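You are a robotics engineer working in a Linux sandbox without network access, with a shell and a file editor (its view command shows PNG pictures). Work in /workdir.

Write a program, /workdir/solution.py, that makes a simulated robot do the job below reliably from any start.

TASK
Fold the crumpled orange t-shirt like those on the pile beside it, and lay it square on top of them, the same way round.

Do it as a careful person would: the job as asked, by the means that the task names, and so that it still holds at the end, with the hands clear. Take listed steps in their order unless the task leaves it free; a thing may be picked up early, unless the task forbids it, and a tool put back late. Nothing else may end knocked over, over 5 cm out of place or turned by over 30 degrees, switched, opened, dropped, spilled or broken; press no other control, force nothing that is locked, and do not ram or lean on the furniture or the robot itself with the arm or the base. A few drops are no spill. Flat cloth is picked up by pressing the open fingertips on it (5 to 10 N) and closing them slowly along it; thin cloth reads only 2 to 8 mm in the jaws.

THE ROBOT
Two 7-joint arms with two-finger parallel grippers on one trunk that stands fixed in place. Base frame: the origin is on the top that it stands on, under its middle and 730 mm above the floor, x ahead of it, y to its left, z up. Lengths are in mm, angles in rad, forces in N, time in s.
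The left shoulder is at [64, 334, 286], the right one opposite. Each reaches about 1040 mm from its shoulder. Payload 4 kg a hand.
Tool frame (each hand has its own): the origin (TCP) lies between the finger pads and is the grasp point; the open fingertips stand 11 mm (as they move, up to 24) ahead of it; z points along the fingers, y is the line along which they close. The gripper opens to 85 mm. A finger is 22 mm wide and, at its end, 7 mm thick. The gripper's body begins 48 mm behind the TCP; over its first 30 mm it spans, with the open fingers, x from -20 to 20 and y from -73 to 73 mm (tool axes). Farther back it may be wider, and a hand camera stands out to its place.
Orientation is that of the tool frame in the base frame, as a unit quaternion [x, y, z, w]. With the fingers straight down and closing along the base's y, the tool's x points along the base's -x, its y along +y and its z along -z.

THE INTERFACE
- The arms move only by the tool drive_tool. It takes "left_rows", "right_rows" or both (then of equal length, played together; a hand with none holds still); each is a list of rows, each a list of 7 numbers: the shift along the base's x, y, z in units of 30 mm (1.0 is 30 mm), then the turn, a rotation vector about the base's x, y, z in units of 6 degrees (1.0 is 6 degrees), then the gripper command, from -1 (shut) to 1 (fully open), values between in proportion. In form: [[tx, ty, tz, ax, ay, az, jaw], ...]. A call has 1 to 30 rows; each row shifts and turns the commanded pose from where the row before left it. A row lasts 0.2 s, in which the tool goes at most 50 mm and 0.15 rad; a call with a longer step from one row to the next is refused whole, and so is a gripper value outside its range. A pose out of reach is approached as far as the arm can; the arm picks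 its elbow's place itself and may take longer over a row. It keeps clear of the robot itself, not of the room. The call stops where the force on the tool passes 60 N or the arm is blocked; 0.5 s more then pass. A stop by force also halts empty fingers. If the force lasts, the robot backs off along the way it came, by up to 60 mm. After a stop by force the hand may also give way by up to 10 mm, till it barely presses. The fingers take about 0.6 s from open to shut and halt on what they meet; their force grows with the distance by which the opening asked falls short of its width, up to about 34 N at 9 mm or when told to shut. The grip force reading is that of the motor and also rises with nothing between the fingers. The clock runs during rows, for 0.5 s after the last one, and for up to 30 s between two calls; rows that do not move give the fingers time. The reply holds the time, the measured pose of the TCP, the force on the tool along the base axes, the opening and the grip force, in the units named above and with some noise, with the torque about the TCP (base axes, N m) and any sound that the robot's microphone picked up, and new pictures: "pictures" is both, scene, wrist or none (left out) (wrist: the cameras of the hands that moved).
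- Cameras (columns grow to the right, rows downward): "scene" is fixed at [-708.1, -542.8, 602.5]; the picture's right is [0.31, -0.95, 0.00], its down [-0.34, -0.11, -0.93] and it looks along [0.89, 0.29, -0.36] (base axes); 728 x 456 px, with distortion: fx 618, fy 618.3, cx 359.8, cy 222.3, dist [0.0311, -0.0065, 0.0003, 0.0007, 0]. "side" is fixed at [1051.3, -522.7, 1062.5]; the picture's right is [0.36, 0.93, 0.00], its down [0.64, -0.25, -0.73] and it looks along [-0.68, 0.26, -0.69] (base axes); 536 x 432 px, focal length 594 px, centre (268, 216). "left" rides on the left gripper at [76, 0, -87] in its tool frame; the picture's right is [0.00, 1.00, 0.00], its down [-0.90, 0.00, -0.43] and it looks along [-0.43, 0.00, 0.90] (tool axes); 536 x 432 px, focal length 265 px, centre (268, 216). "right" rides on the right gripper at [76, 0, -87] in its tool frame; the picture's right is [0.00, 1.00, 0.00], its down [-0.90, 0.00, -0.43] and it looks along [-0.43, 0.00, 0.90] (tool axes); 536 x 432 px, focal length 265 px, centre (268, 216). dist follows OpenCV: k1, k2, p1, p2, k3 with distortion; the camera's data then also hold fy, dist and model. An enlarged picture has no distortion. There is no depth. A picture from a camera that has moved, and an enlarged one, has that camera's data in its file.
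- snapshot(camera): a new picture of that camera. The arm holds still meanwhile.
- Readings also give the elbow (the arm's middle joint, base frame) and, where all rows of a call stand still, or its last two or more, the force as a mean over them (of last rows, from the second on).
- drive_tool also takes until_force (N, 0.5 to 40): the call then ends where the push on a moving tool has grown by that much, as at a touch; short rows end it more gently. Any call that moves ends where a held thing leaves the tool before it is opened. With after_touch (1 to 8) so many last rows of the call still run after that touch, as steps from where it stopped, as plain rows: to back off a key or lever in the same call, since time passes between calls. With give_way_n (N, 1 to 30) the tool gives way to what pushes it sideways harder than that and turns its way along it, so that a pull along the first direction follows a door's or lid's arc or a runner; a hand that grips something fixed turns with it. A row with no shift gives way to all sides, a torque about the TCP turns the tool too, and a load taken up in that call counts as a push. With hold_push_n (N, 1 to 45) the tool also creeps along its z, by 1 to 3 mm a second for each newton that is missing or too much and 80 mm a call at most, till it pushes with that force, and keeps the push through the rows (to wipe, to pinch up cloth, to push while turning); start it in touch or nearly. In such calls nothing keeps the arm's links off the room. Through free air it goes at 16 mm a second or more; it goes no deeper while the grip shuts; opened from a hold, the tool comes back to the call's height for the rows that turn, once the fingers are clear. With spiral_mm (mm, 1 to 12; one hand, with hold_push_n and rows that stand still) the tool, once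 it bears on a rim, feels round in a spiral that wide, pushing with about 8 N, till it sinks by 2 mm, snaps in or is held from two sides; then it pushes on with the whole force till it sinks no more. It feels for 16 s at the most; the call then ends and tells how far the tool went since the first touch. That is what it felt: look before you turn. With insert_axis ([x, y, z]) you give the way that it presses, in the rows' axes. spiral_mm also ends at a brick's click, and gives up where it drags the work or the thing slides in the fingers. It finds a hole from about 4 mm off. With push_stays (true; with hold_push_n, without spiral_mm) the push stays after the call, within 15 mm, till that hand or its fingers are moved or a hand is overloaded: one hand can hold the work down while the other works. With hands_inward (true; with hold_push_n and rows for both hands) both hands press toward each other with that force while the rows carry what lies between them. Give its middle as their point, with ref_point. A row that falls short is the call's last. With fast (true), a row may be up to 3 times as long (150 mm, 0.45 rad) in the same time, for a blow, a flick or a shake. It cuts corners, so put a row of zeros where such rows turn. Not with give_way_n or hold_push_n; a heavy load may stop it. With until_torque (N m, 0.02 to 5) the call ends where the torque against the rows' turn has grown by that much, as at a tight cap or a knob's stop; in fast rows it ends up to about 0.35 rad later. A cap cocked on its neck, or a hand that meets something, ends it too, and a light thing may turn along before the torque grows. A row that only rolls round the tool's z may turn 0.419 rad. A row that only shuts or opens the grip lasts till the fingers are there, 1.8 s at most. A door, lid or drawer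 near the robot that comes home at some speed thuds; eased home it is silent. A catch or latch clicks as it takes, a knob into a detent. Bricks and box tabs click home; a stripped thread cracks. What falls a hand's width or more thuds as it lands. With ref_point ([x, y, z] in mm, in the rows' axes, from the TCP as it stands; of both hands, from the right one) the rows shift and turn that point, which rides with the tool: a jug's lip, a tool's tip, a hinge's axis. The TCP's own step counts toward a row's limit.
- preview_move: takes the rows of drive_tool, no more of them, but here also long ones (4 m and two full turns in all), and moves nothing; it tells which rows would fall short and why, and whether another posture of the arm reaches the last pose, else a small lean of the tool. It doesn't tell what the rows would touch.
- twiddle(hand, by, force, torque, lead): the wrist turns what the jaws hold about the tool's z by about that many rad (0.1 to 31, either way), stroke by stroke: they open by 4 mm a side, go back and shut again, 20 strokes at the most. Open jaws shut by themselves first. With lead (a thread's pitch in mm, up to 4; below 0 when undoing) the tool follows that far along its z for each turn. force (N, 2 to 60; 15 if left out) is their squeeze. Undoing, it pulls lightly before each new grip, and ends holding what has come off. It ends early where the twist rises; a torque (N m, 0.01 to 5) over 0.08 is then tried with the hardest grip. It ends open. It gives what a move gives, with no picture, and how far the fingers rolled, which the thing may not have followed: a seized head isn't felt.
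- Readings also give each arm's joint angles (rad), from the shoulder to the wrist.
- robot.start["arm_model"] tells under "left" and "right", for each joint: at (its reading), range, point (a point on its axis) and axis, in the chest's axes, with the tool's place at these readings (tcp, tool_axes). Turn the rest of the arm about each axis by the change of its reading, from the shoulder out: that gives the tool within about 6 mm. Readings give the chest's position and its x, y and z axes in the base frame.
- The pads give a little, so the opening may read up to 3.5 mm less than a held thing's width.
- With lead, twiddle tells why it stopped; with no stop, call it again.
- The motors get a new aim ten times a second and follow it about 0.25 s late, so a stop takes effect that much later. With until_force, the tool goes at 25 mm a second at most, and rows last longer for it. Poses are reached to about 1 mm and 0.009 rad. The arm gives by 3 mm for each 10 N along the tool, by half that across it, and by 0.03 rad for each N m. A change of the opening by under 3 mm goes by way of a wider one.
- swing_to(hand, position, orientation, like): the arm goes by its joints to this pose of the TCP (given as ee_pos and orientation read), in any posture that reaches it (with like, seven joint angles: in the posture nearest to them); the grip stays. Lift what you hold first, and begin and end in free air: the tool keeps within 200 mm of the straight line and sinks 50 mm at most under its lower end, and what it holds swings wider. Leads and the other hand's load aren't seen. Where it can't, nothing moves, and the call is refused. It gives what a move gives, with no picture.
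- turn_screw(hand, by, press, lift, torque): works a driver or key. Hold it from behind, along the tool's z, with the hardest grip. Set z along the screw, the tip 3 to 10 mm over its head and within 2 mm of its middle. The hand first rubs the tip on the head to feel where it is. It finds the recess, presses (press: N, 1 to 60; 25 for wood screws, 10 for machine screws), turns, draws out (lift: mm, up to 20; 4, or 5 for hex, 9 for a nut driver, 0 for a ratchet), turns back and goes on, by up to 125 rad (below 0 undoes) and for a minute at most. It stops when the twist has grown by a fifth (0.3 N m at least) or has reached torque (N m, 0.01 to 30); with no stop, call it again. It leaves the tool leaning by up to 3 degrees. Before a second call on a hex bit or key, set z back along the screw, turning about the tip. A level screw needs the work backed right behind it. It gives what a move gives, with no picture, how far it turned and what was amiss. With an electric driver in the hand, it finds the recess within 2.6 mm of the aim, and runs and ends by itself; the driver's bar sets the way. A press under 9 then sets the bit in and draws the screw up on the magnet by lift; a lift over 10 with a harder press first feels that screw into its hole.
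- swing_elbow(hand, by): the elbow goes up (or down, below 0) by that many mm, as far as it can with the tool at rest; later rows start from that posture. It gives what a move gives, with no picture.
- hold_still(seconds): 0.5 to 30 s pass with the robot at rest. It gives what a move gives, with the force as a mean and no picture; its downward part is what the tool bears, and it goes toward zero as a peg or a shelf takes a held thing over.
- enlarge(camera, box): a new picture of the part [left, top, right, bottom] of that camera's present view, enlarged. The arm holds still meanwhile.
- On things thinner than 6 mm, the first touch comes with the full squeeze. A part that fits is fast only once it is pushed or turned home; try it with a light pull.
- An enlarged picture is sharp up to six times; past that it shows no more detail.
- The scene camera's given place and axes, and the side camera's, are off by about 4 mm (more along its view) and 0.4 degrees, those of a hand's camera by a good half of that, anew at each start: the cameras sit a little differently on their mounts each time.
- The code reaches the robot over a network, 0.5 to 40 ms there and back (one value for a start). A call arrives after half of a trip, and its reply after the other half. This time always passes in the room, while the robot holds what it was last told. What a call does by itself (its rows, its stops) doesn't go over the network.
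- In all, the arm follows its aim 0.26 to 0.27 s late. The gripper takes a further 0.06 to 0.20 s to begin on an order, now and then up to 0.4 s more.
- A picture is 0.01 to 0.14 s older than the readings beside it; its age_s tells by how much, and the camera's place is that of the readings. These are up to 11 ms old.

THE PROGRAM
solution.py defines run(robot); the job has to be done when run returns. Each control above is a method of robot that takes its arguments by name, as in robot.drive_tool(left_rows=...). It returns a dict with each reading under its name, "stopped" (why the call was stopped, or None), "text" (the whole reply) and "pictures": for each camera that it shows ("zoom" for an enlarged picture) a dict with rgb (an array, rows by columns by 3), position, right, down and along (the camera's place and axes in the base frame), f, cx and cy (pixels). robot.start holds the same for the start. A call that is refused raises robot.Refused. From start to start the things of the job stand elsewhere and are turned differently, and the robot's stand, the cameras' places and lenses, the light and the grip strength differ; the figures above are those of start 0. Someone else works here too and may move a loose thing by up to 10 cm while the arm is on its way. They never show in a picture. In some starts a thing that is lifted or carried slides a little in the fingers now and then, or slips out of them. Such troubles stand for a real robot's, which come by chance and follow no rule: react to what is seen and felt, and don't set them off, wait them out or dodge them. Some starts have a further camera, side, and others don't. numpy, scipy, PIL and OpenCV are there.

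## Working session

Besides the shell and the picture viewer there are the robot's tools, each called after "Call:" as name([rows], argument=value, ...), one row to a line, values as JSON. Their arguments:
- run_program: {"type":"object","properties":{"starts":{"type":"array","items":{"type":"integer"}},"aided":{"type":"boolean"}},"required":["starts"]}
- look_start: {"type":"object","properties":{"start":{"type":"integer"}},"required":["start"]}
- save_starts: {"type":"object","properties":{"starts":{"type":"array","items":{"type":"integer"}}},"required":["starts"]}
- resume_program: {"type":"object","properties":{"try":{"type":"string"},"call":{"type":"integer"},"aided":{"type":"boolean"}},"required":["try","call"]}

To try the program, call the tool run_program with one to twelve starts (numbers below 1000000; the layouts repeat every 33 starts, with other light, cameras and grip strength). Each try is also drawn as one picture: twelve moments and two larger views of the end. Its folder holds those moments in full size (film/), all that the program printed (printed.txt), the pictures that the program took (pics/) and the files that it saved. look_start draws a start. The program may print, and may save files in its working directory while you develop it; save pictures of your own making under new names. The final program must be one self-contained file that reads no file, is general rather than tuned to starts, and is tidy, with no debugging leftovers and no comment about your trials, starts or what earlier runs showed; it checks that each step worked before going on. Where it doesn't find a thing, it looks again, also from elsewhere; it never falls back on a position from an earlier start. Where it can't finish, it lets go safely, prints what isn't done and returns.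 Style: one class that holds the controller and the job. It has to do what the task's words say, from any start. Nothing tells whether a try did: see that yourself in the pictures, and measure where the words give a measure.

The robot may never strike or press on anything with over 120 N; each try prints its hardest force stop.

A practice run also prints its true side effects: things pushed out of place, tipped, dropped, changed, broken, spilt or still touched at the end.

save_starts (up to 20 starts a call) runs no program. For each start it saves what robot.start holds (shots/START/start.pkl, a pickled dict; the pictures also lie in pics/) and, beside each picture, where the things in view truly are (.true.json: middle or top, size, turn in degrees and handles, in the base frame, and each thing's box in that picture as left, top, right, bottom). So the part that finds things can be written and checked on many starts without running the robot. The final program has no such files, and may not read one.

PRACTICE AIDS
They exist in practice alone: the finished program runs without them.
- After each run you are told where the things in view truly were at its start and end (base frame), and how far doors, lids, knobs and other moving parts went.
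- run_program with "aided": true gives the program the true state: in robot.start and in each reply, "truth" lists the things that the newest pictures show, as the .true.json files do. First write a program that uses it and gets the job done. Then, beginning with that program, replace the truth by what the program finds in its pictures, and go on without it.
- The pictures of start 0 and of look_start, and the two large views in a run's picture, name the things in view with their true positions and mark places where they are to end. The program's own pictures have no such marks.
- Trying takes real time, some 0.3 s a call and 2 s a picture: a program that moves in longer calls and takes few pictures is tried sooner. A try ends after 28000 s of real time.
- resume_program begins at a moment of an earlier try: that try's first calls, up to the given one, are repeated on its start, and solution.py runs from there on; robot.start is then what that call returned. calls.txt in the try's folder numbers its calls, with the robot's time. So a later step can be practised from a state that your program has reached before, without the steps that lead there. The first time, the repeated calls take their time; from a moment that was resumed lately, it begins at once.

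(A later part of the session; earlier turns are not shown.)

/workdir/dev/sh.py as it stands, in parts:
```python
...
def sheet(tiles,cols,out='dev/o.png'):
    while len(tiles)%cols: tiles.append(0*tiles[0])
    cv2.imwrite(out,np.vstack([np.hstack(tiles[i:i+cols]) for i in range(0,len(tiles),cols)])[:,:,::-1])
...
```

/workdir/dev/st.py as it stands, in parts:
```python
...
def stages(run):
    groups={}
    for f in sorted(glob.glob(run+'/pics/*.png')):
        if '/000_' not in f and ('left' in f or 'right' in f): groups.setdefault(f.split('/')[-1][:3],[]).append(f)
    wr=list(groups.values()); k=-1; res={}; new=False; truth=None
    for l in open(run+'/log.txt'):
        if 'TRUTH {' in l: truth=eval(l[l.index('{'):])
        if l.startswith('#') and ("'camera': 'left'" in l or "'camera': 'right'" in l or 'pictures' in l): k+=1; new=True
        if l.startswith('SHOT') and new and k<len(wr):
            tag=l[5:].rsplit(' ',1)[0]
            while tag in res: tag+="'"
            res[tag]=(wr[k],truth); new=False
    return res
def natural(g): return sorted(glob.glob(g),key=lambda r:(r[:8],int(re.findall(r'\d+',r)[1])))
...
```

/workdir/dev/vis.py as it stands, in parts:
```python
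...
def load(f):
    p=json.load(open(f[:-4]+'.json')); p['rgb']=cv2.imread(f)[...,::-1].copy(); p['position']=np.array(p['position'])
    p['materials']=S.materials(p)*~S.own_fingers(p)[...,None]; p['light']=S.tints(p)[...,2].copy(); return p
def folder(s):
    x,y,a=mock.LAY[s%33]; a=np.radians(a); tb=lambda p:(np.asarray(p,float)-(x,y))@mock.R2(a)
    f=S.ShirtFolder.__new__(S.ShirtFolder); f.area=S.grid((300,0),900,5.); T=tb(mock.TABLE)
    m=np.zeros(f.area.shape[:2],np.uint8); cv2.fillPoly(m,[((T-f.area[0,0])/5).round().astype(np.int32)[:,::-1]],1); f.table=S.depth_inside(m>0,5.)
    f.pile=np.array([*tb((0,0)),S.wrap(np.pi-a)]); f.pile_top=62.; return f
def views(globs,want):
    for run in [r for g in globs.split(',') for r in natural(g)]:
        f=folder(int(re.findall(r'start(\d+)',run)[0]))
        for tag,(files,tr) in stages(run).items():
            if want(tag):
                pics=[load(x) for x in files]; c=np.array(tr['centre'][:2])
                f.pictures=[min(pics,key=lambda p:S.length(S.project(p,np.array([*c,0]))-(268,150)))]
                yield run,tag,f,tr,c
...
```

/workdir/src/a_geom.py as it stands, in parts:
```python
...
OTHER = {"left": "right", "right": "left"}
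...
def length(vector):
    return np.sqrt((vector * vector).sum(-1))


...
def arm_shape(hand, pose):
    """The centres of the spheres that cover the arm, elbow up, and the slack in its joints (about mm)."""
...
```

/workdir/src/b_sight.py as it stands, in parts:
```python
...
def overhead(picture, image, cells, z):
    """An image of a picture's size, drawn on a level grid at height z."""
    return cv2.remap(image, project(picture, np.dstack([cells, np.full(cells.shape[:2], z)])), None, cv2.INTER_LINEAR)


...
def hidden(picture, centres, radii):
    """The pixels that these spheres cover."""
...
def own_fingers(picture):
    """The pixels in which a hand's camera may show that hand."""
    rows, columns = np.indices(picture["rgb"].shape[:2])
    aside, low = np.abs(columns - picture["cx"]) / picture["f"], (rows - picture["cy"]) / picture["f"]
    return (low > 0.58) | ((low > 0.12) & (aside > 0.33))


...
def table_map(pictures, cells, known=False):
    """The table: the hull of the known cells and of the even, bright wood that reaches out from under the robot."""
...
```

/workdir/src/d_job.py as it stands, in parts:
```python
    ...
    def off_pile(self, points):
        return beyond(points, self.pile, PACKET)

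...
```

```bash
cd /workdir; ls runs/018_start60 runs/018_start60/pics | head -60; head -70 runs/018_start60/log.txt | cut -c1-260; cat dev/mock.py | head -120
```

```text
runs/018_start60:
calls.txt
film
film.png
log.txt
pics
printed.txt
solution.py

runs/018_start60/pics:
000_left.json
000_left.png
000_right.json
000_right.png
000_scene.json
000_scene.png
000_side.json
000_side.png
005_left.json
005_left.png
005_right.json
005_right.png
006_left.json
006_left.png
006_right.json
006_right.png
010_left.json
010_left.png
010_right.json
010_right.png
013_left.json
013_left.png
013_right.json
013_right.png
014_left.json
014_left.png
014_right.json
014_right.png
016_left.json
016_left.png
016_right.json
016_right.png
017_left.json
017_left.png
017_right.json
017_right.png
026_left.json
026_left.png
026_right.json
026_right.png
027_left.json
027_left.png
027_right.json
027_right.png
032_left.json
032_left.png
032_right.json
032_right.png
036_scene.json
036_scene.png
#1 [4 t=7.7 cpu 0.0] swing_to n=0 {}
     l [294. 217. 500.] [-0.45  0.44 -0.21] err [-165.6  237.3  133. ] 154.9 F[-0.2, -0.7, -0.6] w85.1 g0.1 q[ 0.42 -0.45 -0.01  1.67 -0.01  1.43  0.02] E3
     r [ 476. -582.  259.] [-3.14  0.    0.  ] err [ 0.  -0.1 -0.1] 0.0 F[0.6, 0.5, 0.6] w85.3 g0.1 q[-0.24  0.48  0.49  1.43 -0.23  1.29 -2.4 ] E54
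     TRUTH {'centre': [218.0, -270.0, 26.0], 'corners': [[176.0, -383.0, 3.0], [345.0, -351.0, 8.0], [268.0, -152.0, 6.0], [108.0, -195.0, 30.0]], 'top_z': 80.0, 'own_corners': [[234.0, -213.0, 6.0], [255.0, -262.0, 2.0], [186.0, -258.0, 1.0], [335.0, -358.0, 
#2 [9 t=15.3 cpu 0.0] swing_to n=0 {}
     l [294. 217. 501.] [-0.45  0.44 -0.21] err [ 0.1 -0.1  0.1] 0.0 F[-0.2, 0.8, -0.1] w85.1 g0.0 q[ 0.42 -0.45 -0.01  1.67 -0.01  1.43  0.02] E3
     r [ 294. -217.  500.] [0.44 0.45 0.22] err [-182.  365.  241.] 155.4 F[0.9, 0.6, -0.1] w85.3 g0.1 q[ 0.45 -0.45  0.01  1.68  0.    1.42 -0.  ] E8
     TRUTH {'centre': [218.0, -270.0, 26.0], 'corners': [[176.0, -383.0, 3.0], [345.0, -351.0, 8.0], [268.0, -152.0, 6.0], [108.0, -195.0, 30.0]], 'top_z': 80.0, 'own_corners': [[234.0, -213.0, 6.0], [255.0, -262.0, 2.0], [186.0, -258.0, 1.0], [335.0, -358.0, 
#3 [12 t=16.5 cpu 0.0] drive_tool n=3 {'pictures': 'wrist'}
     l [295. 217. 500.] [-0.45  0.45 -0.22] err [ 0.6 -0.1 -0.3] 0.1 F[-0.4, -0.3, 0.5] w85.1 g0.1 q[ 0.42 -0.45 -0.01  1.68 -0.01  1.42  0.02] E2
     r [ 294. -217.  500.] [0.46 0.45 0.22] err [0.1 0.2 0. ] 0.4 F[0.4, -0.7, 0.2] w85.3 g0.1 q[ 0.46 -0.45  0.01  1.67 -0.    1.42  0.01] E7
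     TRUTH {'centre': [218.0, -270.0, 26.0], 'corners': [[176.0, -383.0, 3.0], [345.0, -351.0, 8.0], [268.0, -152.0, 6.0], [108.0, -195.0, 30.0]], 'top_z': 80.0, 'own_corners': [[234.0, -213.0, 6.0], [255.0, -262.0, 2.0], [186.0, -258.0, 1.0], [335.0, -358.0, 
#4 [15 t=18.6 cpu 0.2] drive_tool n=6 {'pictures': 'wrist', 'fast': True}
     l [329. 461. 500.] [0.45 0.55 0.26] err [-1.2  0.3 -0.4] 0.5 F[-0.1, 0.5, -0.3] w85.1 g0.0 q[ 0.08 -0.47  0.21  1.74  0.28  1.29 -0.32] E107
     r [ 329. -462.  502.] [-0.44  0.54 -0.26] err [-1.1 -1.5  1.5] 0.5 F[-0.3, 0.9, 0.3] w85.3 g0.1 q[ 0.09 -0.46  0.22  1.72  0.28  1.3  -0.3 ] E105
     TRUTH {'centre': [218.0, -270.0, 26.0], 'corners': [[176.0, -383.0, 3.0], [345.0, -351.0, 8.0], [268.0, -152.0, 6.0], [108.0, -195.0, 30.0]], 'top_z': 80.0, 'own_corners': [[234.0, -213.0, 6.0], [255.0, -262.0, 2.0], [186.0, -258.0, 1.0], [335.0, -358.0, 
#5 [16 t=20.3 cpu 0.0] swing_elbow n=0 {}
     l [329. 461. 499.] [0.45 0.55 0.26] err [-0.9  0.1 -0.7] 0.4 F[1.0, 0.2, 0.2] w85.1 g0.1 q[-0.37 -0.44  0.04  1.73  0.04  1.24 -0.04] E22
     r [ 329. -462.  502.] [-0.44  0.54 -0.26] err [-0.7 -1.2  1.5] 0.5 F[-0.4, -0.1, 0.5] w85.3 g0.0 q[ 0.09 -0.46  0.22  1.72  0.28  1.3  -0.3 ] E104
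     ! left hand out of reach, approached as far as the arm can: row 1
     TRUTH {'centre': [218.0, -270.0, 26.0], 'corners': [[176.0, -383.0, 3.0], [345.0, -351.0, 8.0], [268.0, -152.0, 6.0], [108.0, -195.0, 30.0]], 'top_z': 80.0, 'own_corners': [[234.0, -213.0, 6.0], [255.0, -262.0, 2.0], [186.0, -258.0, 1.0], [335.0, -358.0, 
#6 [17 t=22.0 cpu 0.0] swing_elbow n=0 {}
     l [329. 461. 499.] [0.45 0.55 0.26] err [-1.   0.1 -0.6] 0.4 F[0.0, -0.7, 0.0] w85.1 g0.0 q[-0.37 -0.44  0.04  1.73  0.04  1.24 -0.04] E22
     r [ 329. -462.  501.] [-0.44  0.54 -0.26] err [-0.7 -1.4  1.4] 0.5 F[-0.2, -0.6, -1.4] w85.3 g0.1 q[-0.38 -0.43  0.04  1.72  0.04  1.26 -0.03] E20
     ! right hand out of reach, approached as far as the arm can: row 1
     TRUTH {'centre': [218.0, -270.0, 26.0], 'corners': [[176.0, -383.0, 3.0], [345.0, -351.0, 8.0], [268.0, -152.0, 6.0], [108.0, -195.0, 30.0]], 'top_z': 80.0, 'own_corners': [[234.0, -213.0, 6.0], [255.0, -262.0, 2.0], [186.0, -258.0, 1.0], [335.0, -358.0, 
#7 [22 t=25.8 cpu 0.2] drive_tool n=11 {'pictures': 'wrist', 'fast': True}
     l [ 132. -189.  327.] [-1.44  0.05 -0.41] err [ 1.1 -0.1 -3.2] 0.3 F[0.0, -0.1, 0.0] w85.1 g0.1 q[ 0.82  0.33 -0.82  1.6   0.37  0.92 -0.3 ] E81
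     r [ 496. -440.  521.] [-0.25  0.29 -0.07] err [-0.3  0.8  0.6] 0.3 F[-0.4, 0.7, -0.5] w85.3 g0.2 q[-0.26  0.16 -0.02  1.04  0.    1.64  0.  ] E9
     TRUTH {'centre': [218.0, -270.0, 26.0], 'corners': [[176.0, -383.0, 3.0], [345.0, -351.0, 8.0], [268.0, -152.0, 6.0], [108.0, -195.0, 30.0]], 'top_z': 80.0, 'own_corners': [[234.0, -213.0, 6.0], [255.0, -262.0, 2.0], [186.0, -258.0, 1.0], [335.0, -358.0, 
#8 [24 t=29.3 cpu 0.0] swing_to n=0 {}
     l [ 131. -189.  330.] [-1.44  0.06 -0.4 ] err [-0.   0.2 -0.3] 0.3 F[-0.7, 0.0, -0.1] w85.1 g0.1 q[ 1.41  0.23 -0.03  1.6   0.02  0.9  -0.01] E7
     r [ 496. -440.  521.] [-0.25  0.29 -0.07] err [-0.3  0.8  0.6] 0.3 F[-0.2, -0.7, 1.0] w85.3 g0.0 q[-0.26  0.16 -0.02  1.04  0.    1.64  0.  ] E9
     TRUTH {'centre': [218.0, -270.0, 26.0], 'corners': [[176.0, -383.0, 3.0], [345.0, -351.0, 8.0], [268.0, -152.0, 6.0], [108.0, -195.0, 30.0]], 'top_z': 80.0, 'own_corners': [[234.0, -213.0, 6.0], [255.0, -262.0, 2.0], [186.0, -258.0, 1.0], [335.0, -358.0, 
  > find_print (array([ 188.4 , -277.33,    0.  ]), 0.0)
#9 [30 t=32.9 cpu 0.0] drive_tool n=11 {'pictures': 'wrist', 'fast': True}
     l [496. 440. 519.] [0.25 0.3  0.07] err [ 0.2 -1.3 -1. ] 0.4 F[0.2, 0.3, 0.7] w85.1 g0.0 q[ 0.22  0.16  0.62  1.07 -0.13  1.64  0.1 ] E27
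     r [ 416. -123.  331.] [0.53 0.36 0.21] err [ 0.  -0.5  0.9] 0.4 F[0.2, 0.4, -0.1] w85.3 g0.1 q[ 0.13 -0.02 -0.38  1.89 -0.02  0.87  0.03] E2
     TRUTH {'centre': [218.0, -270.0, 26.0], 'corners': [[176.0, -383.0, 3.0], [345.0, -351.0, 8.0], [268.0, -152.0, 6.0], [108.0, -195.0, 30.0]], 'top_z': 80.0, 'own_corners': [[234.0, -213.0, 6.0], [255.0, -262.0, 2.0], [186.0, -258.0, 1.0], [335.0, -358.0, 
  > find_print (array([454.87, -40.93,   2.35]), np.float32(0.58075905))
#10 [33 t=34.8 cpu 0.0] drive_tool n=3 {'pictures': 'wrist', 'fast': True}
     l [496. 442. 519.] [0.25 0.3  0.07] err [-0.1  0.3 -1. ] 0.4 F[-0.3, -0.1, 0.3] w85.1 g0.1 q[ 0.21  0.16  0.62  1.07 -0.13  1.64  0.1 ] E28
     r [331. -22. 329.] [0.86 0.27 0.31] err [-1.  -0.3 -0.8] 0.5 F[-0.1, 1.4, 0.3] w85.3 g0.2 q[ 0.29 -0.02 -0.54  1.89 -0.03  0.85  0.04] E3
     TRUTH {'centre': [218.0, -270.0, 26.0], 'corners': [[176.0, -383.0, 3.0], [345.0, -351.0, 8.0], [268.0, -152.0, 6.0], [108.0, -195.0, 30.0]], 'top_z': 80.0, 'own_corners': [[234.0, -213.0, 6.0], [255.0, -262.0, 2.0], [186.0, -258.0, 1.0], [335.0, -358.0, 
  > find_print (array([455.24, -43.01,   2.36]), np.float32(0.5218765))
  > crossing [509.54 -97.22  64.76]
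#11 [40 t=39.2 cpu 1.0] drive_tool n=10 {'pictures': 'wrist', 'fast': True}
     l [ 196. -176.  385.] [-1.31  0.11 -0.4 ] err [ 1.2 -1.5 -0.4] 0.3 F[0.6, -1.0, -0.7] w85.1 g0.1 q[ 1.28  0.2  -0.03  1.46  0.01  1.06 -0.  ] E10
     r [ 498. -441.  521.] [-0.24  0.29 -0.07] err [1.6 0.6 1. ] 0.4 F[1.2, -0.9, -0.4] w85.3 g0.2 q[-0.25  0.16 -0.    1.03 -0.    1.65  0.01] E7
     TRUTH {'centre': [218.0, -270.0, 26.0], 'corners': [[176.0, -383.0, 3.0], [345.0, -351.0, 8.0], [268.0, -152.0, 6.0], [108.0, -195.0, 30.0]], 'top_z': 80.0, 'own_corners': [[234.0, -213.0, 6.0], [255.0, -262.0, 2.0], [186.0, -258.0, 1.0], [335.0, -358.0, 
pile [453.5  -41.54   2.36] 62.9 {'name': 'folded orange t-shirt', 'centre': [460.0, -39.0, 52.0], 'size': [215.0, 244.0, 21.0], 'yaw': 45.0, 'tilt': 0, 'foot_top_z': [41.0, 62.0]}
plans 2.8 {('left', 'right'): (np.float64(1282.494115289946), array([369.  , 313.  ,  -3.08])), ('right', 'left'): (np.float64(3088.3565095814724), array([353.  , 236.  ,   0.94]))} {'right': (np.float64(3136.7479118068377), array([ 385.  , -216.  ,   -2.32]),
SHOT after start 11
  > find_print (array([ 183.67, -284.43,    0.  ]), 0.0)
  > find_print (array([ 183.67, -284.43,    0.  ]), 0.0)
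  > fit_outline (array([ 207.16, -271.61,    0.56]), np.float64(0.44151840046737323))
STAGE pick_up []
  > fit_outline (array([ 311.22, -151.54,   -0.49]), np.float64(0.5985508851224797))
  > fit_outline (array([  94.6 , -244.69,   -2.02]), np.float64(0.6112288185818628))
  > tip_hold (array([ 331.93, -342.4 ]), np.float64(-0.590125623608634))
#12 [52 t=46.4 cpu 3.1] drive_tool n=13 {'pictures': 'wrist', 'fast': True}
     l [496. 439. 518.] [0.25 0.29 0.07] err [-0.2 -2.4 -1.7] 0.2 F[-0.4, 0.0, 0.1] w85.1 g0.0 q[ 0.23  0.16  0.64  1.07 -0.14  1.65  0.1 ] E25
     r [ 332. -343.   92.] [ 2.56 -0.02  0.01] err [-0.4 -0.7  0.3] 0.3 F[-0.3, 0.0, -0.4] w85.3 g0.0 q[-0.66  0.46 -0.77  2.33  0.58  0.57  1.99] E110
     TRUTH {'centre': [218.0, -270.0, 26.0], 'corners': [[176.0, -383.0, 3.0], [345.0, -351.0, 8.0], [268.0, -152.0, 6.0], [108.0, -195.0, 30.0]], 'top_z': 80.0, 'own_corners': [[234.0, -213.0, 6.0], [255.0, -262.0, 2.0], [186.0, -258.0, 1.0], [335.0, -358.0, 
#13 [54 t=48.1 cpu 0.0] swing_elbow n=0 {}
     l [496. 439. 518.] [0.25 0.29 0.07] err [-0.3 -2.4 -1.7] 0.2 F[-0.7, 0.6, 1.3] w85.1 g0.0 q[ 0.23  0.16  0.64  1.07 -0.14  1.65  0.1 ] E25
     r [ 332. -343.   92.] [ 2.56 -0.02  0.01] err [-0.5 -0.6  0.3] 0.3 F[0.1, 0.9, -0.4] w85.3 g0.1 q[-0.3   0.36 -0.3   2.34  0.2   0.49  2.4 ] E40
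     ! right hand out of reach, approached as far as the arm can: row 1
     TRUTH {'centre': [218.0, -270.0, 26.0], 'corners': [[176.0, -383.0, 3.0], [345.0, -351.0, 8.0], [268.0, -152.0, 6.0], [108.0, -195.0, 30.0]], 'top_z': 80.0, 'own_corners': [[234.0, -213.0, 6.0], [255.0, -262.0, 2.0], [186.0, -258.0, 1.0], [335.0, -358.0, 
SHOT hover pick_up 13
"""A cheap stand-in for the robot: perfect arms, a one-layer cloth without self-contact, flat-shaded pictures."""
import os
os.environ['OMP_NUM_THREADS'] = os.environ['OPENBLAS_NUM_THREADS'] = '1'
import numpy as np, cv2, pickle, scipy.sparse as sp
from scipy.spatial import Delaunay
from scipy.spatial.transform import Rotation as Rot
cv2.setNumThreads(1)
HANDS = ('left', 'right')
HALF = [(0, 0), (56, 16), (150, -29), (270, -107), (216, -201), (172, -190), (167, -465), (0, -465)]
KEY = [(-167, -465), (167, -465), (270, -107), (-270, -107), (0, 0)]
# robot place in the table frame and its turn
LAY = {}
for s in (2, 6, 18, 21, 25, 26, 30): LAY[s] = (-303, -248, 0)
for s in (4, 5, 8, 9, 10, 12, 14, 16, 20, 22, 28, 31, 32): LAY[s] = (-403, -247, 0)
LAY.update({11: (-503, -247, 0), 0: (-303, -298, 45), 17: (-404, -298, 45), 24: (-253, -297, 45), 27: (-353, -298, 45), 19: (-703, -348, 45),
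            29: (-603, -347, 45), 3: (-753, -398, 45), 13: (-753, -398, 45), 15: (-753, -298, 45), 1: (-703, -247, -45), 23: (-503, -247, -45), 7: (-203, -148, -90)})
TABLE = np.array([(180, 150), (180, -650), (-885, -650), (-1020, -515), (-1020, 150)], float)


def R2(a): return np.array([[np.cos(a), -np.sin(a)], [np.sin(a), np.cos(a)]])


def mesh(h=24):
    out = np.array(HALF[:-1] + [(-x, y) for x, y in HALF[-2:0:-1]], float)
    pts = []
    for a, b in zip(out, np.roll(out, -1, 0)):
        n = max(1, round(np.linalg.norm(b - a) / h)); pts += [a + (b - a) * i / n for i in range(n)]
    c = out.astype(np.float32)
    for j, y in enumerate(np.arange(-10, -480, -h * .87)):
        for x in np.arange(-288, 290, h) + (j % 2) * h / 2:
            if cv2.pointPolygonTest(c, (float(x), float(y)), True) > h * .55: pts.append((x, y))
    pts = np.array(pts); tri = Delaunay(pts).simplices
    tri = np.array([t for t in tri if cv2.pointPolygonTest(c, tuple(map(float, pts[t].mean(0))), True) > 2])
    return pts, tri


class Cloth:
    def __init__(self, bend=12.):
        self.uv, self.tri = mesh(); n = self.n = len(self.uv); self.dt = dt = .0125
        ed = {}
        for t in self.tri:
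            for i in range(3): ed.setdefault(tuple(sorted((t[i], t[(i + 1) % 3]))), []).append(t[(i + 2) % 3])
        E = np.array(list(ed)); m = len(E)
        self.D = sp.csr_matrix((np.tile([1., -1], m), (np.repeat(np.arange(m), 2), E.ravel())), (m, n)); self.DT = self.D.T.tocsr()
        self.L = np.linalg.norm(self.D @ self.uv, axis=1); B = np.zeros((n, n))
        for (a, b), o in ed.items():
            if len(o) == 2:
                ids = [a, b, *o]; w = np.linalg.svd(np.vstack([self.uv[ids].T, np.ones(4)]))[2][-1]; B[np.ix_(ids, ids)] += np.outer(w, w)
        self.k = 60.; self.A = np.eye(n) + self.k * (self.DT @ self.D).toarray() + bend * dt * dt * 200 * B
        self.pins = {}; self.inv = {}; self.key = [int(np.argmin(np.linalg.norm(self.uv - k, axis=1))) for k in KEY]
        self.x = np.column_stack([self.uv, np.full(n, 2.)]); self.v = np.zeros((n, 3)); self.air = np.zeros(n); self.t = 0; self.calm = 0

    def step(self, targets, ground):
        dt = self.dt; ids = np.concatenate([p[0] for p in self.pins.values()] + [np.zeros(0, int)]); key = tuple(ids)
        if key not in self.inv:
            A = self.A.copy(); A[ids, ids] += 3000; self.inv = {key: np.linalg.inv(A).astype(np.float32)}
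        y = self.x + dt * self.v * .985; y[:, 2] -= 9810 * dt * dt; base = y.copy()
        for h, (i, off) in self.pins.items(): base[i] += 3000 * (targets[h][0] + off @ targets[h][1].T)
        g = ground(self.x); lam = getattr(self, 'lam', np.zeros((self.n, 3))); x = self.x + dt * self.v
        for it in range(8):
            d = self.D @ x; d *= (self.k * self.L / np.sqrt((d * d).sum(1) + 1e-9))[:, None]
            x = self.x + self.inv[key] @ (base + lam + self.DT @ d - self.Ax).astype(np.float32) if it else None
            if x is None:
                self.Ax = self.A @ self.x; self.Ax[ids] += 3000 * self.x[ids]
                x = self.x + self.inv[key] @ (base + lam + self.DT @ d - self.Ax).astype(np.float32)
            lam[:, 2] = np.maximum(0, lam[:, 2] + 1.5 * (g - x[:, 2])); lam[:, :2] -= 1.5 * (x - self.x)[:, :2]
            lam[:, :2] *= np.minimum(1, .6 * lam[:, 2] / np.sqrt((lam[:, :2] ** 2).sum(1) + 1e-12))[:, None]
        x[:, 2] = np.maximum(x[:, 2], np.minimum(g, self.x[:, 2] + 6) - 1)
        self.lam = lam; self.v = (x - self.x) / dt; self.x = x; self.t += dt; self.air[x[:, 2] > g + 18] = self.t


class Refused(Exception): pass


class Robot:
    Refused = Refused

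    def __init__(self, start, S=None, render=None, seed=0):
        self.S, self.render, self.rng = S, render, np.random.default_rng(seed + start)
        s0 = pickle.load(open(f'/workdir/shots/{start % 33}/start.pkl', 'rb')); x, y, a = LAY[start % 33]; a = np.radians(a)
        self.to_base = lambda p: (np.asarray(p, float) - (x, y)) @ R2(a)
        self.table, self.pile, self.pile_yaw = self.to_base(TABLE), self.to_base((0, 0)), -a
        self.p = {h: np.array(s0[h + '_ee_pos'], float) for h in HANDS}; self.r = {h: Rot.from_quat(s0[h + '_orientation']) for h in HANDS}
        self.w = {h: 85. for h in HANDS}; self.t = 0; self.awake_t = 0; self.awake = False; self.worst = []; self.frames = []; self.ncall = 0; self.hook = None
        self.c = c = Cloth()
        import json, glob
        tr = [t for f in glob.glob(f'/workdir/shots/{start % 33}/pics/*.true.json') for t in (lambda j: j if isinstance(j, list) else j.get('things', j.get('truth')))(json.load(open(f))) if 'crew' in t['name']][0]
        cen, tip = np.array(tr['centre'][:2]), np.array(tr['own_corners'][3][:2]); u = (tip - cen) / np.linalg.norm(tip - cen)
        # a heap: zigzag pleats both ways, with one sleeve sticking out
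        d = c.uv - KEY[3]; e1 = np.array([.8, -.6]); s, n = d @ e1, d @ np.array([.6, .8])
        zig = lambda v, w: w / 2 - np.abs((v + w / 2) % (2 * w) - w)
        al = np.where(s < 150, 150 - s, zig(s - 150, 130)); ac = zig(n, 130)
        c.x = np.column_stack([cen + al[:, None] * u + ac[:, None] * np.array([-u[1], u[0]]), 3 + s * .06 + np.abs(n) * .05 * (s > 80)])
        self.start = self.reply(None, HANDS); self.start['pictures'] = self.pictures(HANDS) if render else {}

    def ground(self, x):
        q = (x[:, :2] - self.pile) @ R2(self.pile_yaw); g = np.where((np.abs(q[:, 0]) < 122) & (np.abs(q[:, 1]) < 107), 64., 2.)
        return g

    def off_table(self):
        t = self.table.astype(np.float32); return max(-cv2.pointPolygonTest(t, tuple(map(float, p[:2])), True) for p in self.c.x[::3] if p[2] < 30) if (self.c.x[::3, 2] < 30).any() else -99

    def pictures(self, cams): return {h: self.render(self, h) for h in cams} if self.render else {}

    def reply(self, pictures, moved):
        c = self.c; r = {'stopped': None, 'text': '', 't': round(self.t, 1), 'pictures': self.pictures(moved) if pictures in ('wrist', 'both') else {}}
        for h in HANDS:
            held = h in c.pins
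            r.update({h + '_ee_pos': self.p[h].round(1).tolist(), h + '_orientation': self.r[h].as_quat().tolist(), h + '_width': max(self.w[h], 3. if held else .1),
                      h + '_grasp_force': 35. * (self.w[h] < 3), h + '_wrist_force': [0, 0, 0], h + '_joint angles': [0] * 7, h + '_elbow': self.elbow(h)})
        box = cv2.boxPoints(cv2.minAreaRect(c.x[:, :2].astype(np.float32)))
        r['truth'] = [{'name': 'crew', 'centre': c.x.mean(0).round().tolist(), 'own_corners': c.x[c.key[:4]].round().tolist(), 'neck': c.x[c.key[4]].round().tolist(),
                       'corners': np.column_stack([box, 0 * box[:, 0]]).round().tolist(), 'lies_open': .9, 'top_z': c.x[:, 2].max().round()},
                      {'name': 'folded', 'centre': [*self.pile, 52], 'yaw': 90 + np.degrees(self.pile_yaw)}]
        return r

    def elbow(self, h):
        S = self.S; f = S.ShirtFolder.__new__(S.ShirtFolder); f.reply = {h + '_ee_pos': self.p[h], h + '_orientation': self.r[h].as_quat()}
        return S.arm_shape(h, f.measured(h))[0][1].tolist()
```

```bash
cd /workdir; cat > dev/tm.py <<'EOF'
"""tm.py RUN...: replay the table map of the survey; draws the map against the true table."""
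import sys,re,json,glob; sys.path.insert(0,'dev')
from vis import *
tiles=[]
for run in [r for g in sys.argv[1:] for r in natural('runs/'+g)]:
    s=int(re.findall(r'start(\d+)',run)[0]); f=folder(s); log=open(run+'/log.txt').read()
    head=log[:log.index('\nplans ')]
    calls=[int(m) for m in re.findall(r"#(\d+) .*'pictures': 'wrist'",head)]
    allcalls=[int(m) for m in re.findall(r"#(\d+) .*'pictures': 'wrist'",log)]
    print(run,calls, sorted(set(x[-14:-4] for x in glob.glob(run+'/pics/*.png')))[:30])
EOF
python3 dev/tm.py 018_start60 018_start57; cat dev/st.py | head -60
```

```text
runs/018_start60 [3, 4, 7, 9, 10, 11] ['/000_right', '/000_scene', '/005_right', '/006_right', '/010_right', '/013_right', '/014_right', '/016_right', '/017_right', '/026_right', '/027_right', '/032_right', '/036_scene', '/044_right', '/049_right', '/054_right', '/057_scene', 's/000_left', 's/000_side', 's/005_left', 's/006_left', 's/010_left', 's/013_left', 's/014_left', 's/016_left', 's/017_left', 's/026_left', 's/027_left', 's/032_left', 's/037_side']
runs/018_start57 [3, 4, 7, 9, 10, 19, 20, 23, 24, 25] ['/000_right', '/000_scene', '/005_right', '/006_right', '/010_right', '/013_right', '/014_right', '/017_scene', '/026_right', '/027_right', '/031_right', '/032_right', '/033_right', '/035_right', '/043_right', '/047_right', '/052_right', '/054_scene', '/062_right', '/065_right', '/069_right', '/071_scene', '/080_right', '/081_scene', 's/000_left', 's/000_side', 's/005_left', 's/006_left', 's/010_left', 's/013_left']
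# st.py RUNGLOB tags cols scale [x0 x1 y0 y1]: top views of the wrist pictures taken before each SHOT tag
import sys,glob,re; sys.path.insert(0,'dev')
import numpy as np,cv2
from sh import top,sheet
def stages(run):
    groups={}
    for f in sorted(glob.glob(run+'/pics/*.png')):
        if '/000_' not in f and ('left' in f or 'right' in f): groups.setdefault(f.split('/')[-1][:3],[]).append(f)
    wr=list(groups.values()); k=-1; res={}; new=False; truth=None
    for l in open(run+'/log.txt'):
        if 'TRUTH {' in l: truth=eval(l[l.index('{'):])
        if l.startswith('#') and ("'camera': 'left'" in l or "'camera': 'right'" in l or 'pictures' in l): k+=1; new=True
        if l.startswith('SHOT') and new and k<len(wr):
            tag=l[5:].rsplit(' ',1)[0]
            while tag in res: tag+="'"
            res[tag]=(wr[k],truth); new=False
    return res
def natural(g): return sorted(glob.glob(g),key=lambda r:(r[:8],int(re.findall(r'\d+',r)[1])))
if __name__=='__main__':
    tiles=[]
    runs=[r for g in sys.argv[1].split(',') for r in natural(g)]
    x0,x1,y0,y1=map(float,sys.argv[5:9]) if len(sys.argv)>5 else (620,40,200,-440)
    sc=float(sys.argv[4])
    for run in runs:
        S=stages(run)
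        for tag in sys.argv[2].split(','):
            if tag not in S: continue
            f,tr=S[tag]
            a=top(f,x0=x0,x1=x1,y0=y0,y1=y1,sc=sc,z=70 if tag.startswith(('end','laid','after lay')) else 6)
            if tr:
                for n,p in zip('abcdn',tr['own_corners']+[tr['neck']]):
                    q=(int((y0-p[1])/sc),int((x0-p[0])/sc)); cv2.circle(a,q,2,(0,255,255),-1); cv2.putText(a,n,(q[0]+3,q[1]-3),0,.45,(0,255,255),1)
            cv2.putText(a,run[9:]+' '+tag,(4,16),0,.55,(0,255,0),1); tiles.append(a)
    sheet(tiles,int(sys.argv[3]))
```

```bash
cd /workdir; cat > dev/tm.py <<'EOF'
"""tm.py RUN...: replay the table map of the survey; draws the map against the true table."""
import sys,re,json,glob; sys.path.insert(0,'dev')
from vis import *
def survey_pictures(run):
    log=open(run+'/log.txt').read(); head=log[:log.index('\nplans ')]
    groups={}
    for p in sorted(glob.glob(run+'/pics/*.png')):
        if '/000_' not in p and ('left' in p[-10:] or 'right' in p[-10:]): groups.setdefault(p.split('/')[-1][:3],[]).append(p)
    groups=list(groups.values()); out=[]
    for k,m in enumerate(re.finditer(r"#(\d+) .*'pictures': 'wrist'.*\n +l \[(.*?)\] \[(.*?)\].*\n +r \[(.*?)\] \[(.*?)\]",head)):
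        pose={h:np.array((m[2+2*i]+' '+m[3+2*i]).split(),float) for i,h in enumerate(S.HANDS)}
        g=[]
        for p in groups[k]:
            h='left' if 'left' in p[-10:] else 'right'
            if abs(pose[h][2]-520)<8: continue
            pic=load(p); pic['materials']*=~S.hidden(pic,S.arm_shape(S.OTHER[h],pose[S.OTHER[h]])[0],S.ARM_RADII+5)[...,None]; pic['file']=p; g.append(pic)
        out.append(g)
    return out
if __name__=='__main__':
  tiles=[]
  for run in [r for g in sys.argv[1:] for r in natural('runs/'+g)]:
    s=int(re.findall(r'start(\d+)',run)[0]); f=folder(s); G=survey_pictures(run)
    k=len(G)-3; first=k
    while first>0 and len(G[first-1])==2: first-=1
    seen=[p for g in G[first:k] for p in g]+G[-2]+G[-1]
    m=S.table_map(seen,f.area,f.off_pile(f.area)<15); true=f.table>0
    near=(S.length(f.area)<800)&(f.area[...,0]>0)
    print(run,len(seen),'too large by %.0f'%max(0,-f.table[m&near].min()),'too small by %.0f'%max(0,f.table[~m&near].max()))
    im=np.zeros(m.shape+(3,),np.uint8)
    for p in seen:
        o=S.overhead(p,p['rgb'],f.area,0); v=S.overhead(p,(~S.own_fingers(p)).astype(np.uint8),f.area,0)>0; im[v]=o[v]
    im=np.ascontiguousarray(im[::-1,::-1,::-1])
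    for mm,c in ((true,(0,255,0)),(m,(255,0,255))):
        cv2.drawContours(im,cv2.findContours(mm[::-1,::-1].astype(np.uint8),0,1)[0],-1,c,1)
    cv2.putText(im,run[5:],(4,16),0,.55,(0,255,255),1); tiles.append(im[20:300])
  sheet(tiles,4)
EOF
python3 dev/tm.py '018_*' '017_*' '016_*'; python3 dev/tm.py '018_*' >/dev/null
```

```text
runs/018_start0 6 too large by 5 too small by 187
runs/018_start17 6 too large by 5 too small by 216
runs/018_start24 6 too large by 5 too small by 145
runs/018_start27 2 too large by 0 too small by 244
runs/018_start33 6 too large by 0 too small by 180
runs/018_start34 6 too large by 0 too small by 120
runs/018_start35 6 too large by 5 too small by 95
runs/018_start50 2 too large by 0 too small by 244
runs/018_start57 6 too large by 18 too small by 138
runs/018_start60 2 too large by 5 too small by 244
runs/018_start62 6 too large by 49 too small by 134
runs/018_start70 6 too large by 5 too small by 110
runs/017_start0 6 too large by 5 too small by 180
runs/017_start3 6 too large by 5 too small by 53
runs/017_start14 6 too large by 10 too small by 105
runs/017_start15 6 too large by 72 too small by 113
runs/017_start16 6 too large by 5 too small by 110
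runs/017_start17 6 too large by 0 too small by 212
runs/017_start20 6 too large by 5 too small by 110
runs/017_start21 6 too large by 5 too small by 45
runs/017_start23 6 too large by 5 too small by 187
runs/017_start25 6 too large by 5 too small by 90
runs/017_start27 2 too large by 0 too small by 244
runs/017_start29 6 too large by 35 too small by 138
runs/016_start1 6 too large by 0 too small by 120
runs/016_start2 6 too large by 5 too small by 35
runs/016_start4 6 too large by 10 too small by 110
runs/016_start5 6 too large by 10 too small by 110
runs/016_start6 6 too large by 5 too small by 20
runs/016_start8 6 too large by 5 too small by 105
runs/016_start9 6 too large by 5 too small by 125
runs/016_start10 6 too large by 5 too small by 120
runs/016_start11 6 too large by 5 too small by 120
runs/016_start12 6 too large by 10 too small by 110
runs/016_start13 6 too large by 0 too small by 57
runs/016_start19 6 too large by 42 too small by 88
```

View /workdir/dev/o.png

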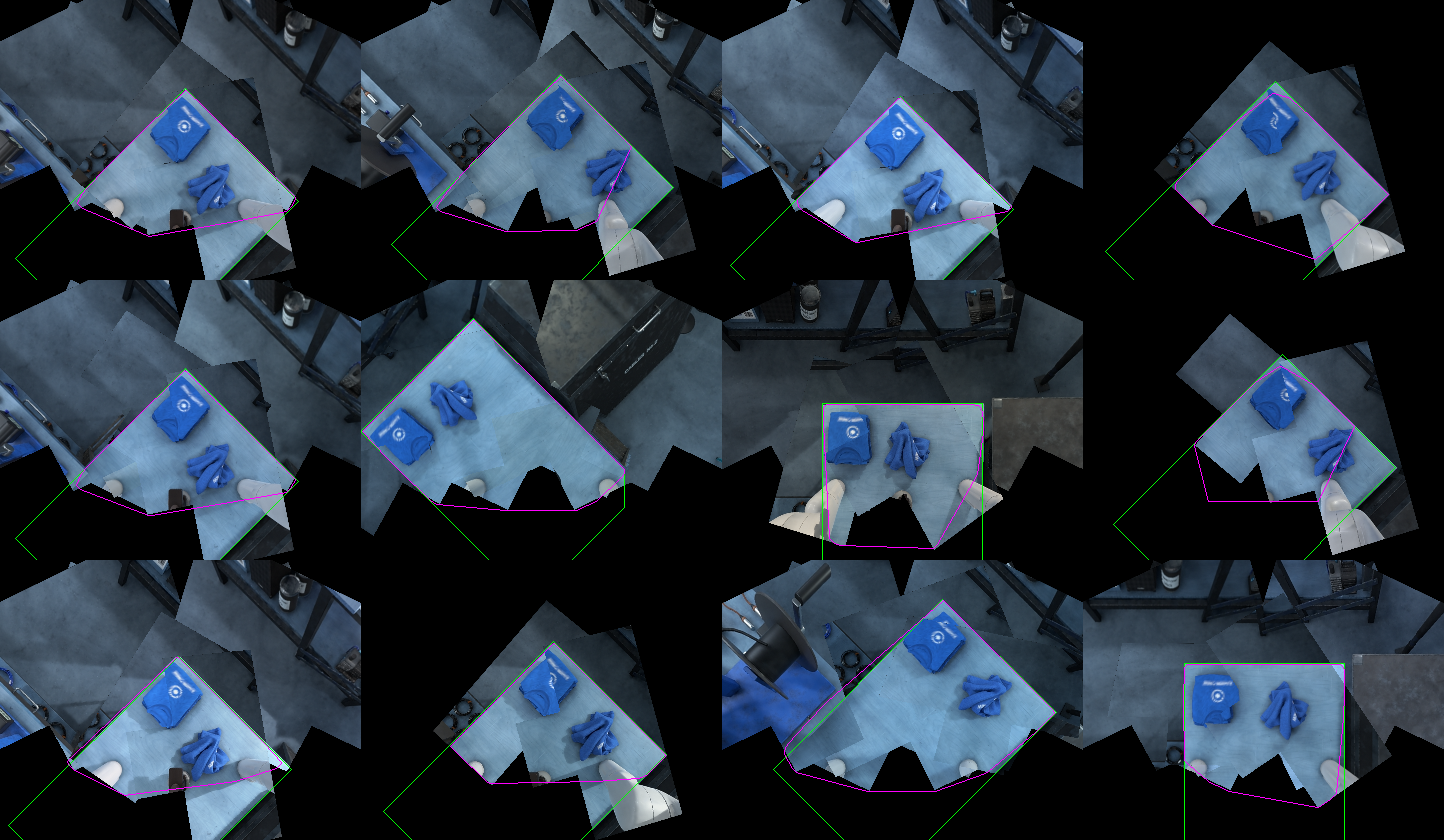

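```bash
cd /workdir; python3 - <<'EOF'
s=open('dev/tm.py').read()
s=s.replace("""    k=len(G)-3; first=k
    while first>0 and len(G[first-1])==2: first-=1
    seen=[p for g in G[first:k] for p in g]+G[-2]+G[-1]
""","""    k=len(G)-3
    while len(G[k-1])!=2: k-=1
    first=k
    while first>0 and len(G[first-1])==2: first-=1
    seen=[p for g in G[first:k] for p in g]+G[-2]+G[-1]
""").replace("im[::-1,::-1,::-1]","im[::-1,::-1]").replace("S.overhead(p,p['rgb'],f.area,0)","S.overhead(p,p['rgb'][...,::-1].copy(),f.area,0)")
s=s.replace("im=np.ascontiguousarray(im[::-1,::-1])","im=np.ascontiguousarray(im[::-1,::-1])")
open('dev/tm.py','w').write(s)
EOF
python3 dev/tm.py 018_start60 018_start57 018_start50 018_start17 018_start62 017_start15 017_start29 016_start19; grep -n "^plans" runs/018_start60/log.txt runs/018_start57/log.txt; grep -n "TROUBLE\|STAGE\|drape" runs/018_start57/log.txt runs/018_start60/log.txt | cut -c1-250
```

```text
runs/018_start60 6 too large by 343 too small by 187
runs/018_start57 6 too large by 18 too small by 138
runs/018_start50 6 too large by 5 too small by 212
runs/018_start17 6 too large by 5 too small by 216
runs/018_start62 6 too large by 49 too small by 134
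runs/017_start15 6 too large by 72 too small by 113
runs/017_start29 6 too large by 35 too small by 138
runs/016_start19 6 too large by 42 too small by 88
runs/018_start60/log.txt:52:plans 2.8 {('left', 'right'): (np.float64(1282.494115289946), array([369.  , 313.  ,  -3.08])), ('right', 'left'): (np.float64(3088.3565095814724), array([353.  , 236.  ,   0.94]))} {'right': (np.float64(3136.7479118068377), array([ 385.  , -216.  ,   -2.32]), array([310.  , 193.  ,   2.54])), 'left': (np.float64(3493.9974588748373), array([186.  ,  13.  ,   1.32]), array([318.  , 333.  ,   0.62]))}
runs/018_start57/log.txt:110:plans 2.4 {('left', 'right'): (np.float64(19062.573731278735), array([ 267.  , -145.  ,    2.14])), ('right', 'left'): (np.float64(28899.57146949742), array([252.  , 212.  ,   0.94]))} {'right': (np.float64(29921.670356599523), array([205. , -21. ,  -1.6]), array([279.  , 111.  ,   2.52])), 'left': (np.float64(29883.319299930823), array([194. ,  96. ,   1.6]), array([256., 142.,   2.]))}
runs/018_start57/log.txt:50:TROUBLE the pile is not to be seen
runs/018_start57/log.txt:115:STAGE pick_up []
runs/018_start57/log.txt:132:STAGE spread ['left']
runs/018_start57/log.txt:171:  drape ['right', 'left'] [[527.1, -46.7, 2.9], [63.2, 79.5, -3.4]] least margin 6.0 at (np.int64(27), np.int64(35)) lean 0.9
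runs/018_start57/log.txt:183:TROUBLE an arm fell short of its aim
runs/018_start57/log.txt:197:STAGE spread ['left']
runs/018_start57/log.txt:231:  drape ['right', 'left'] [[527.1, -46.7, -0.3], [63.2, 79.5, -3.4]] least margin 6.0 at (np.int64(27), np.int64(35)) lean 0.9
runs/018_start57/log.txt:243:TROUBLE an arm fell short of its aim
runs/018_start57/log.txt:257:STAGE put_down ['left']
runs/018_start57/log.txt:276:TROUBLE the shirt is not where it was
runs/018_start60/log.txt:57:STAGE pick_up []
runs/018_start60/log.txt:79:STAGE spread ['right']
runs/018_start60/log.txt:110:  drape ['left', 'right'] [[639.6, 170.5, 0.3], [176.7, 40.3, 0.3]] least margin 8.0 at (np.int64(0), np.int64(23)) lean 0.64
runs/018_start60/log.txt:127:TROUBLE an arm fell short of its aim
runs/018_start60/log.txt:142:STAGE spread ['right']
runs/018_start60/log.txt:187:  drape ['left', 'right'] [[639.6, 170.5, 0.3], [176.7, 40.3, 0.3]] least margin 8.0 at (np.int64(0), np.int64(23)) lean 0.64
runs/018_start60/log.txt:199:TROUBLE an arm fell short of its aim
runs/018_start60/log.txt:213:STAGE put_down ['right']
```

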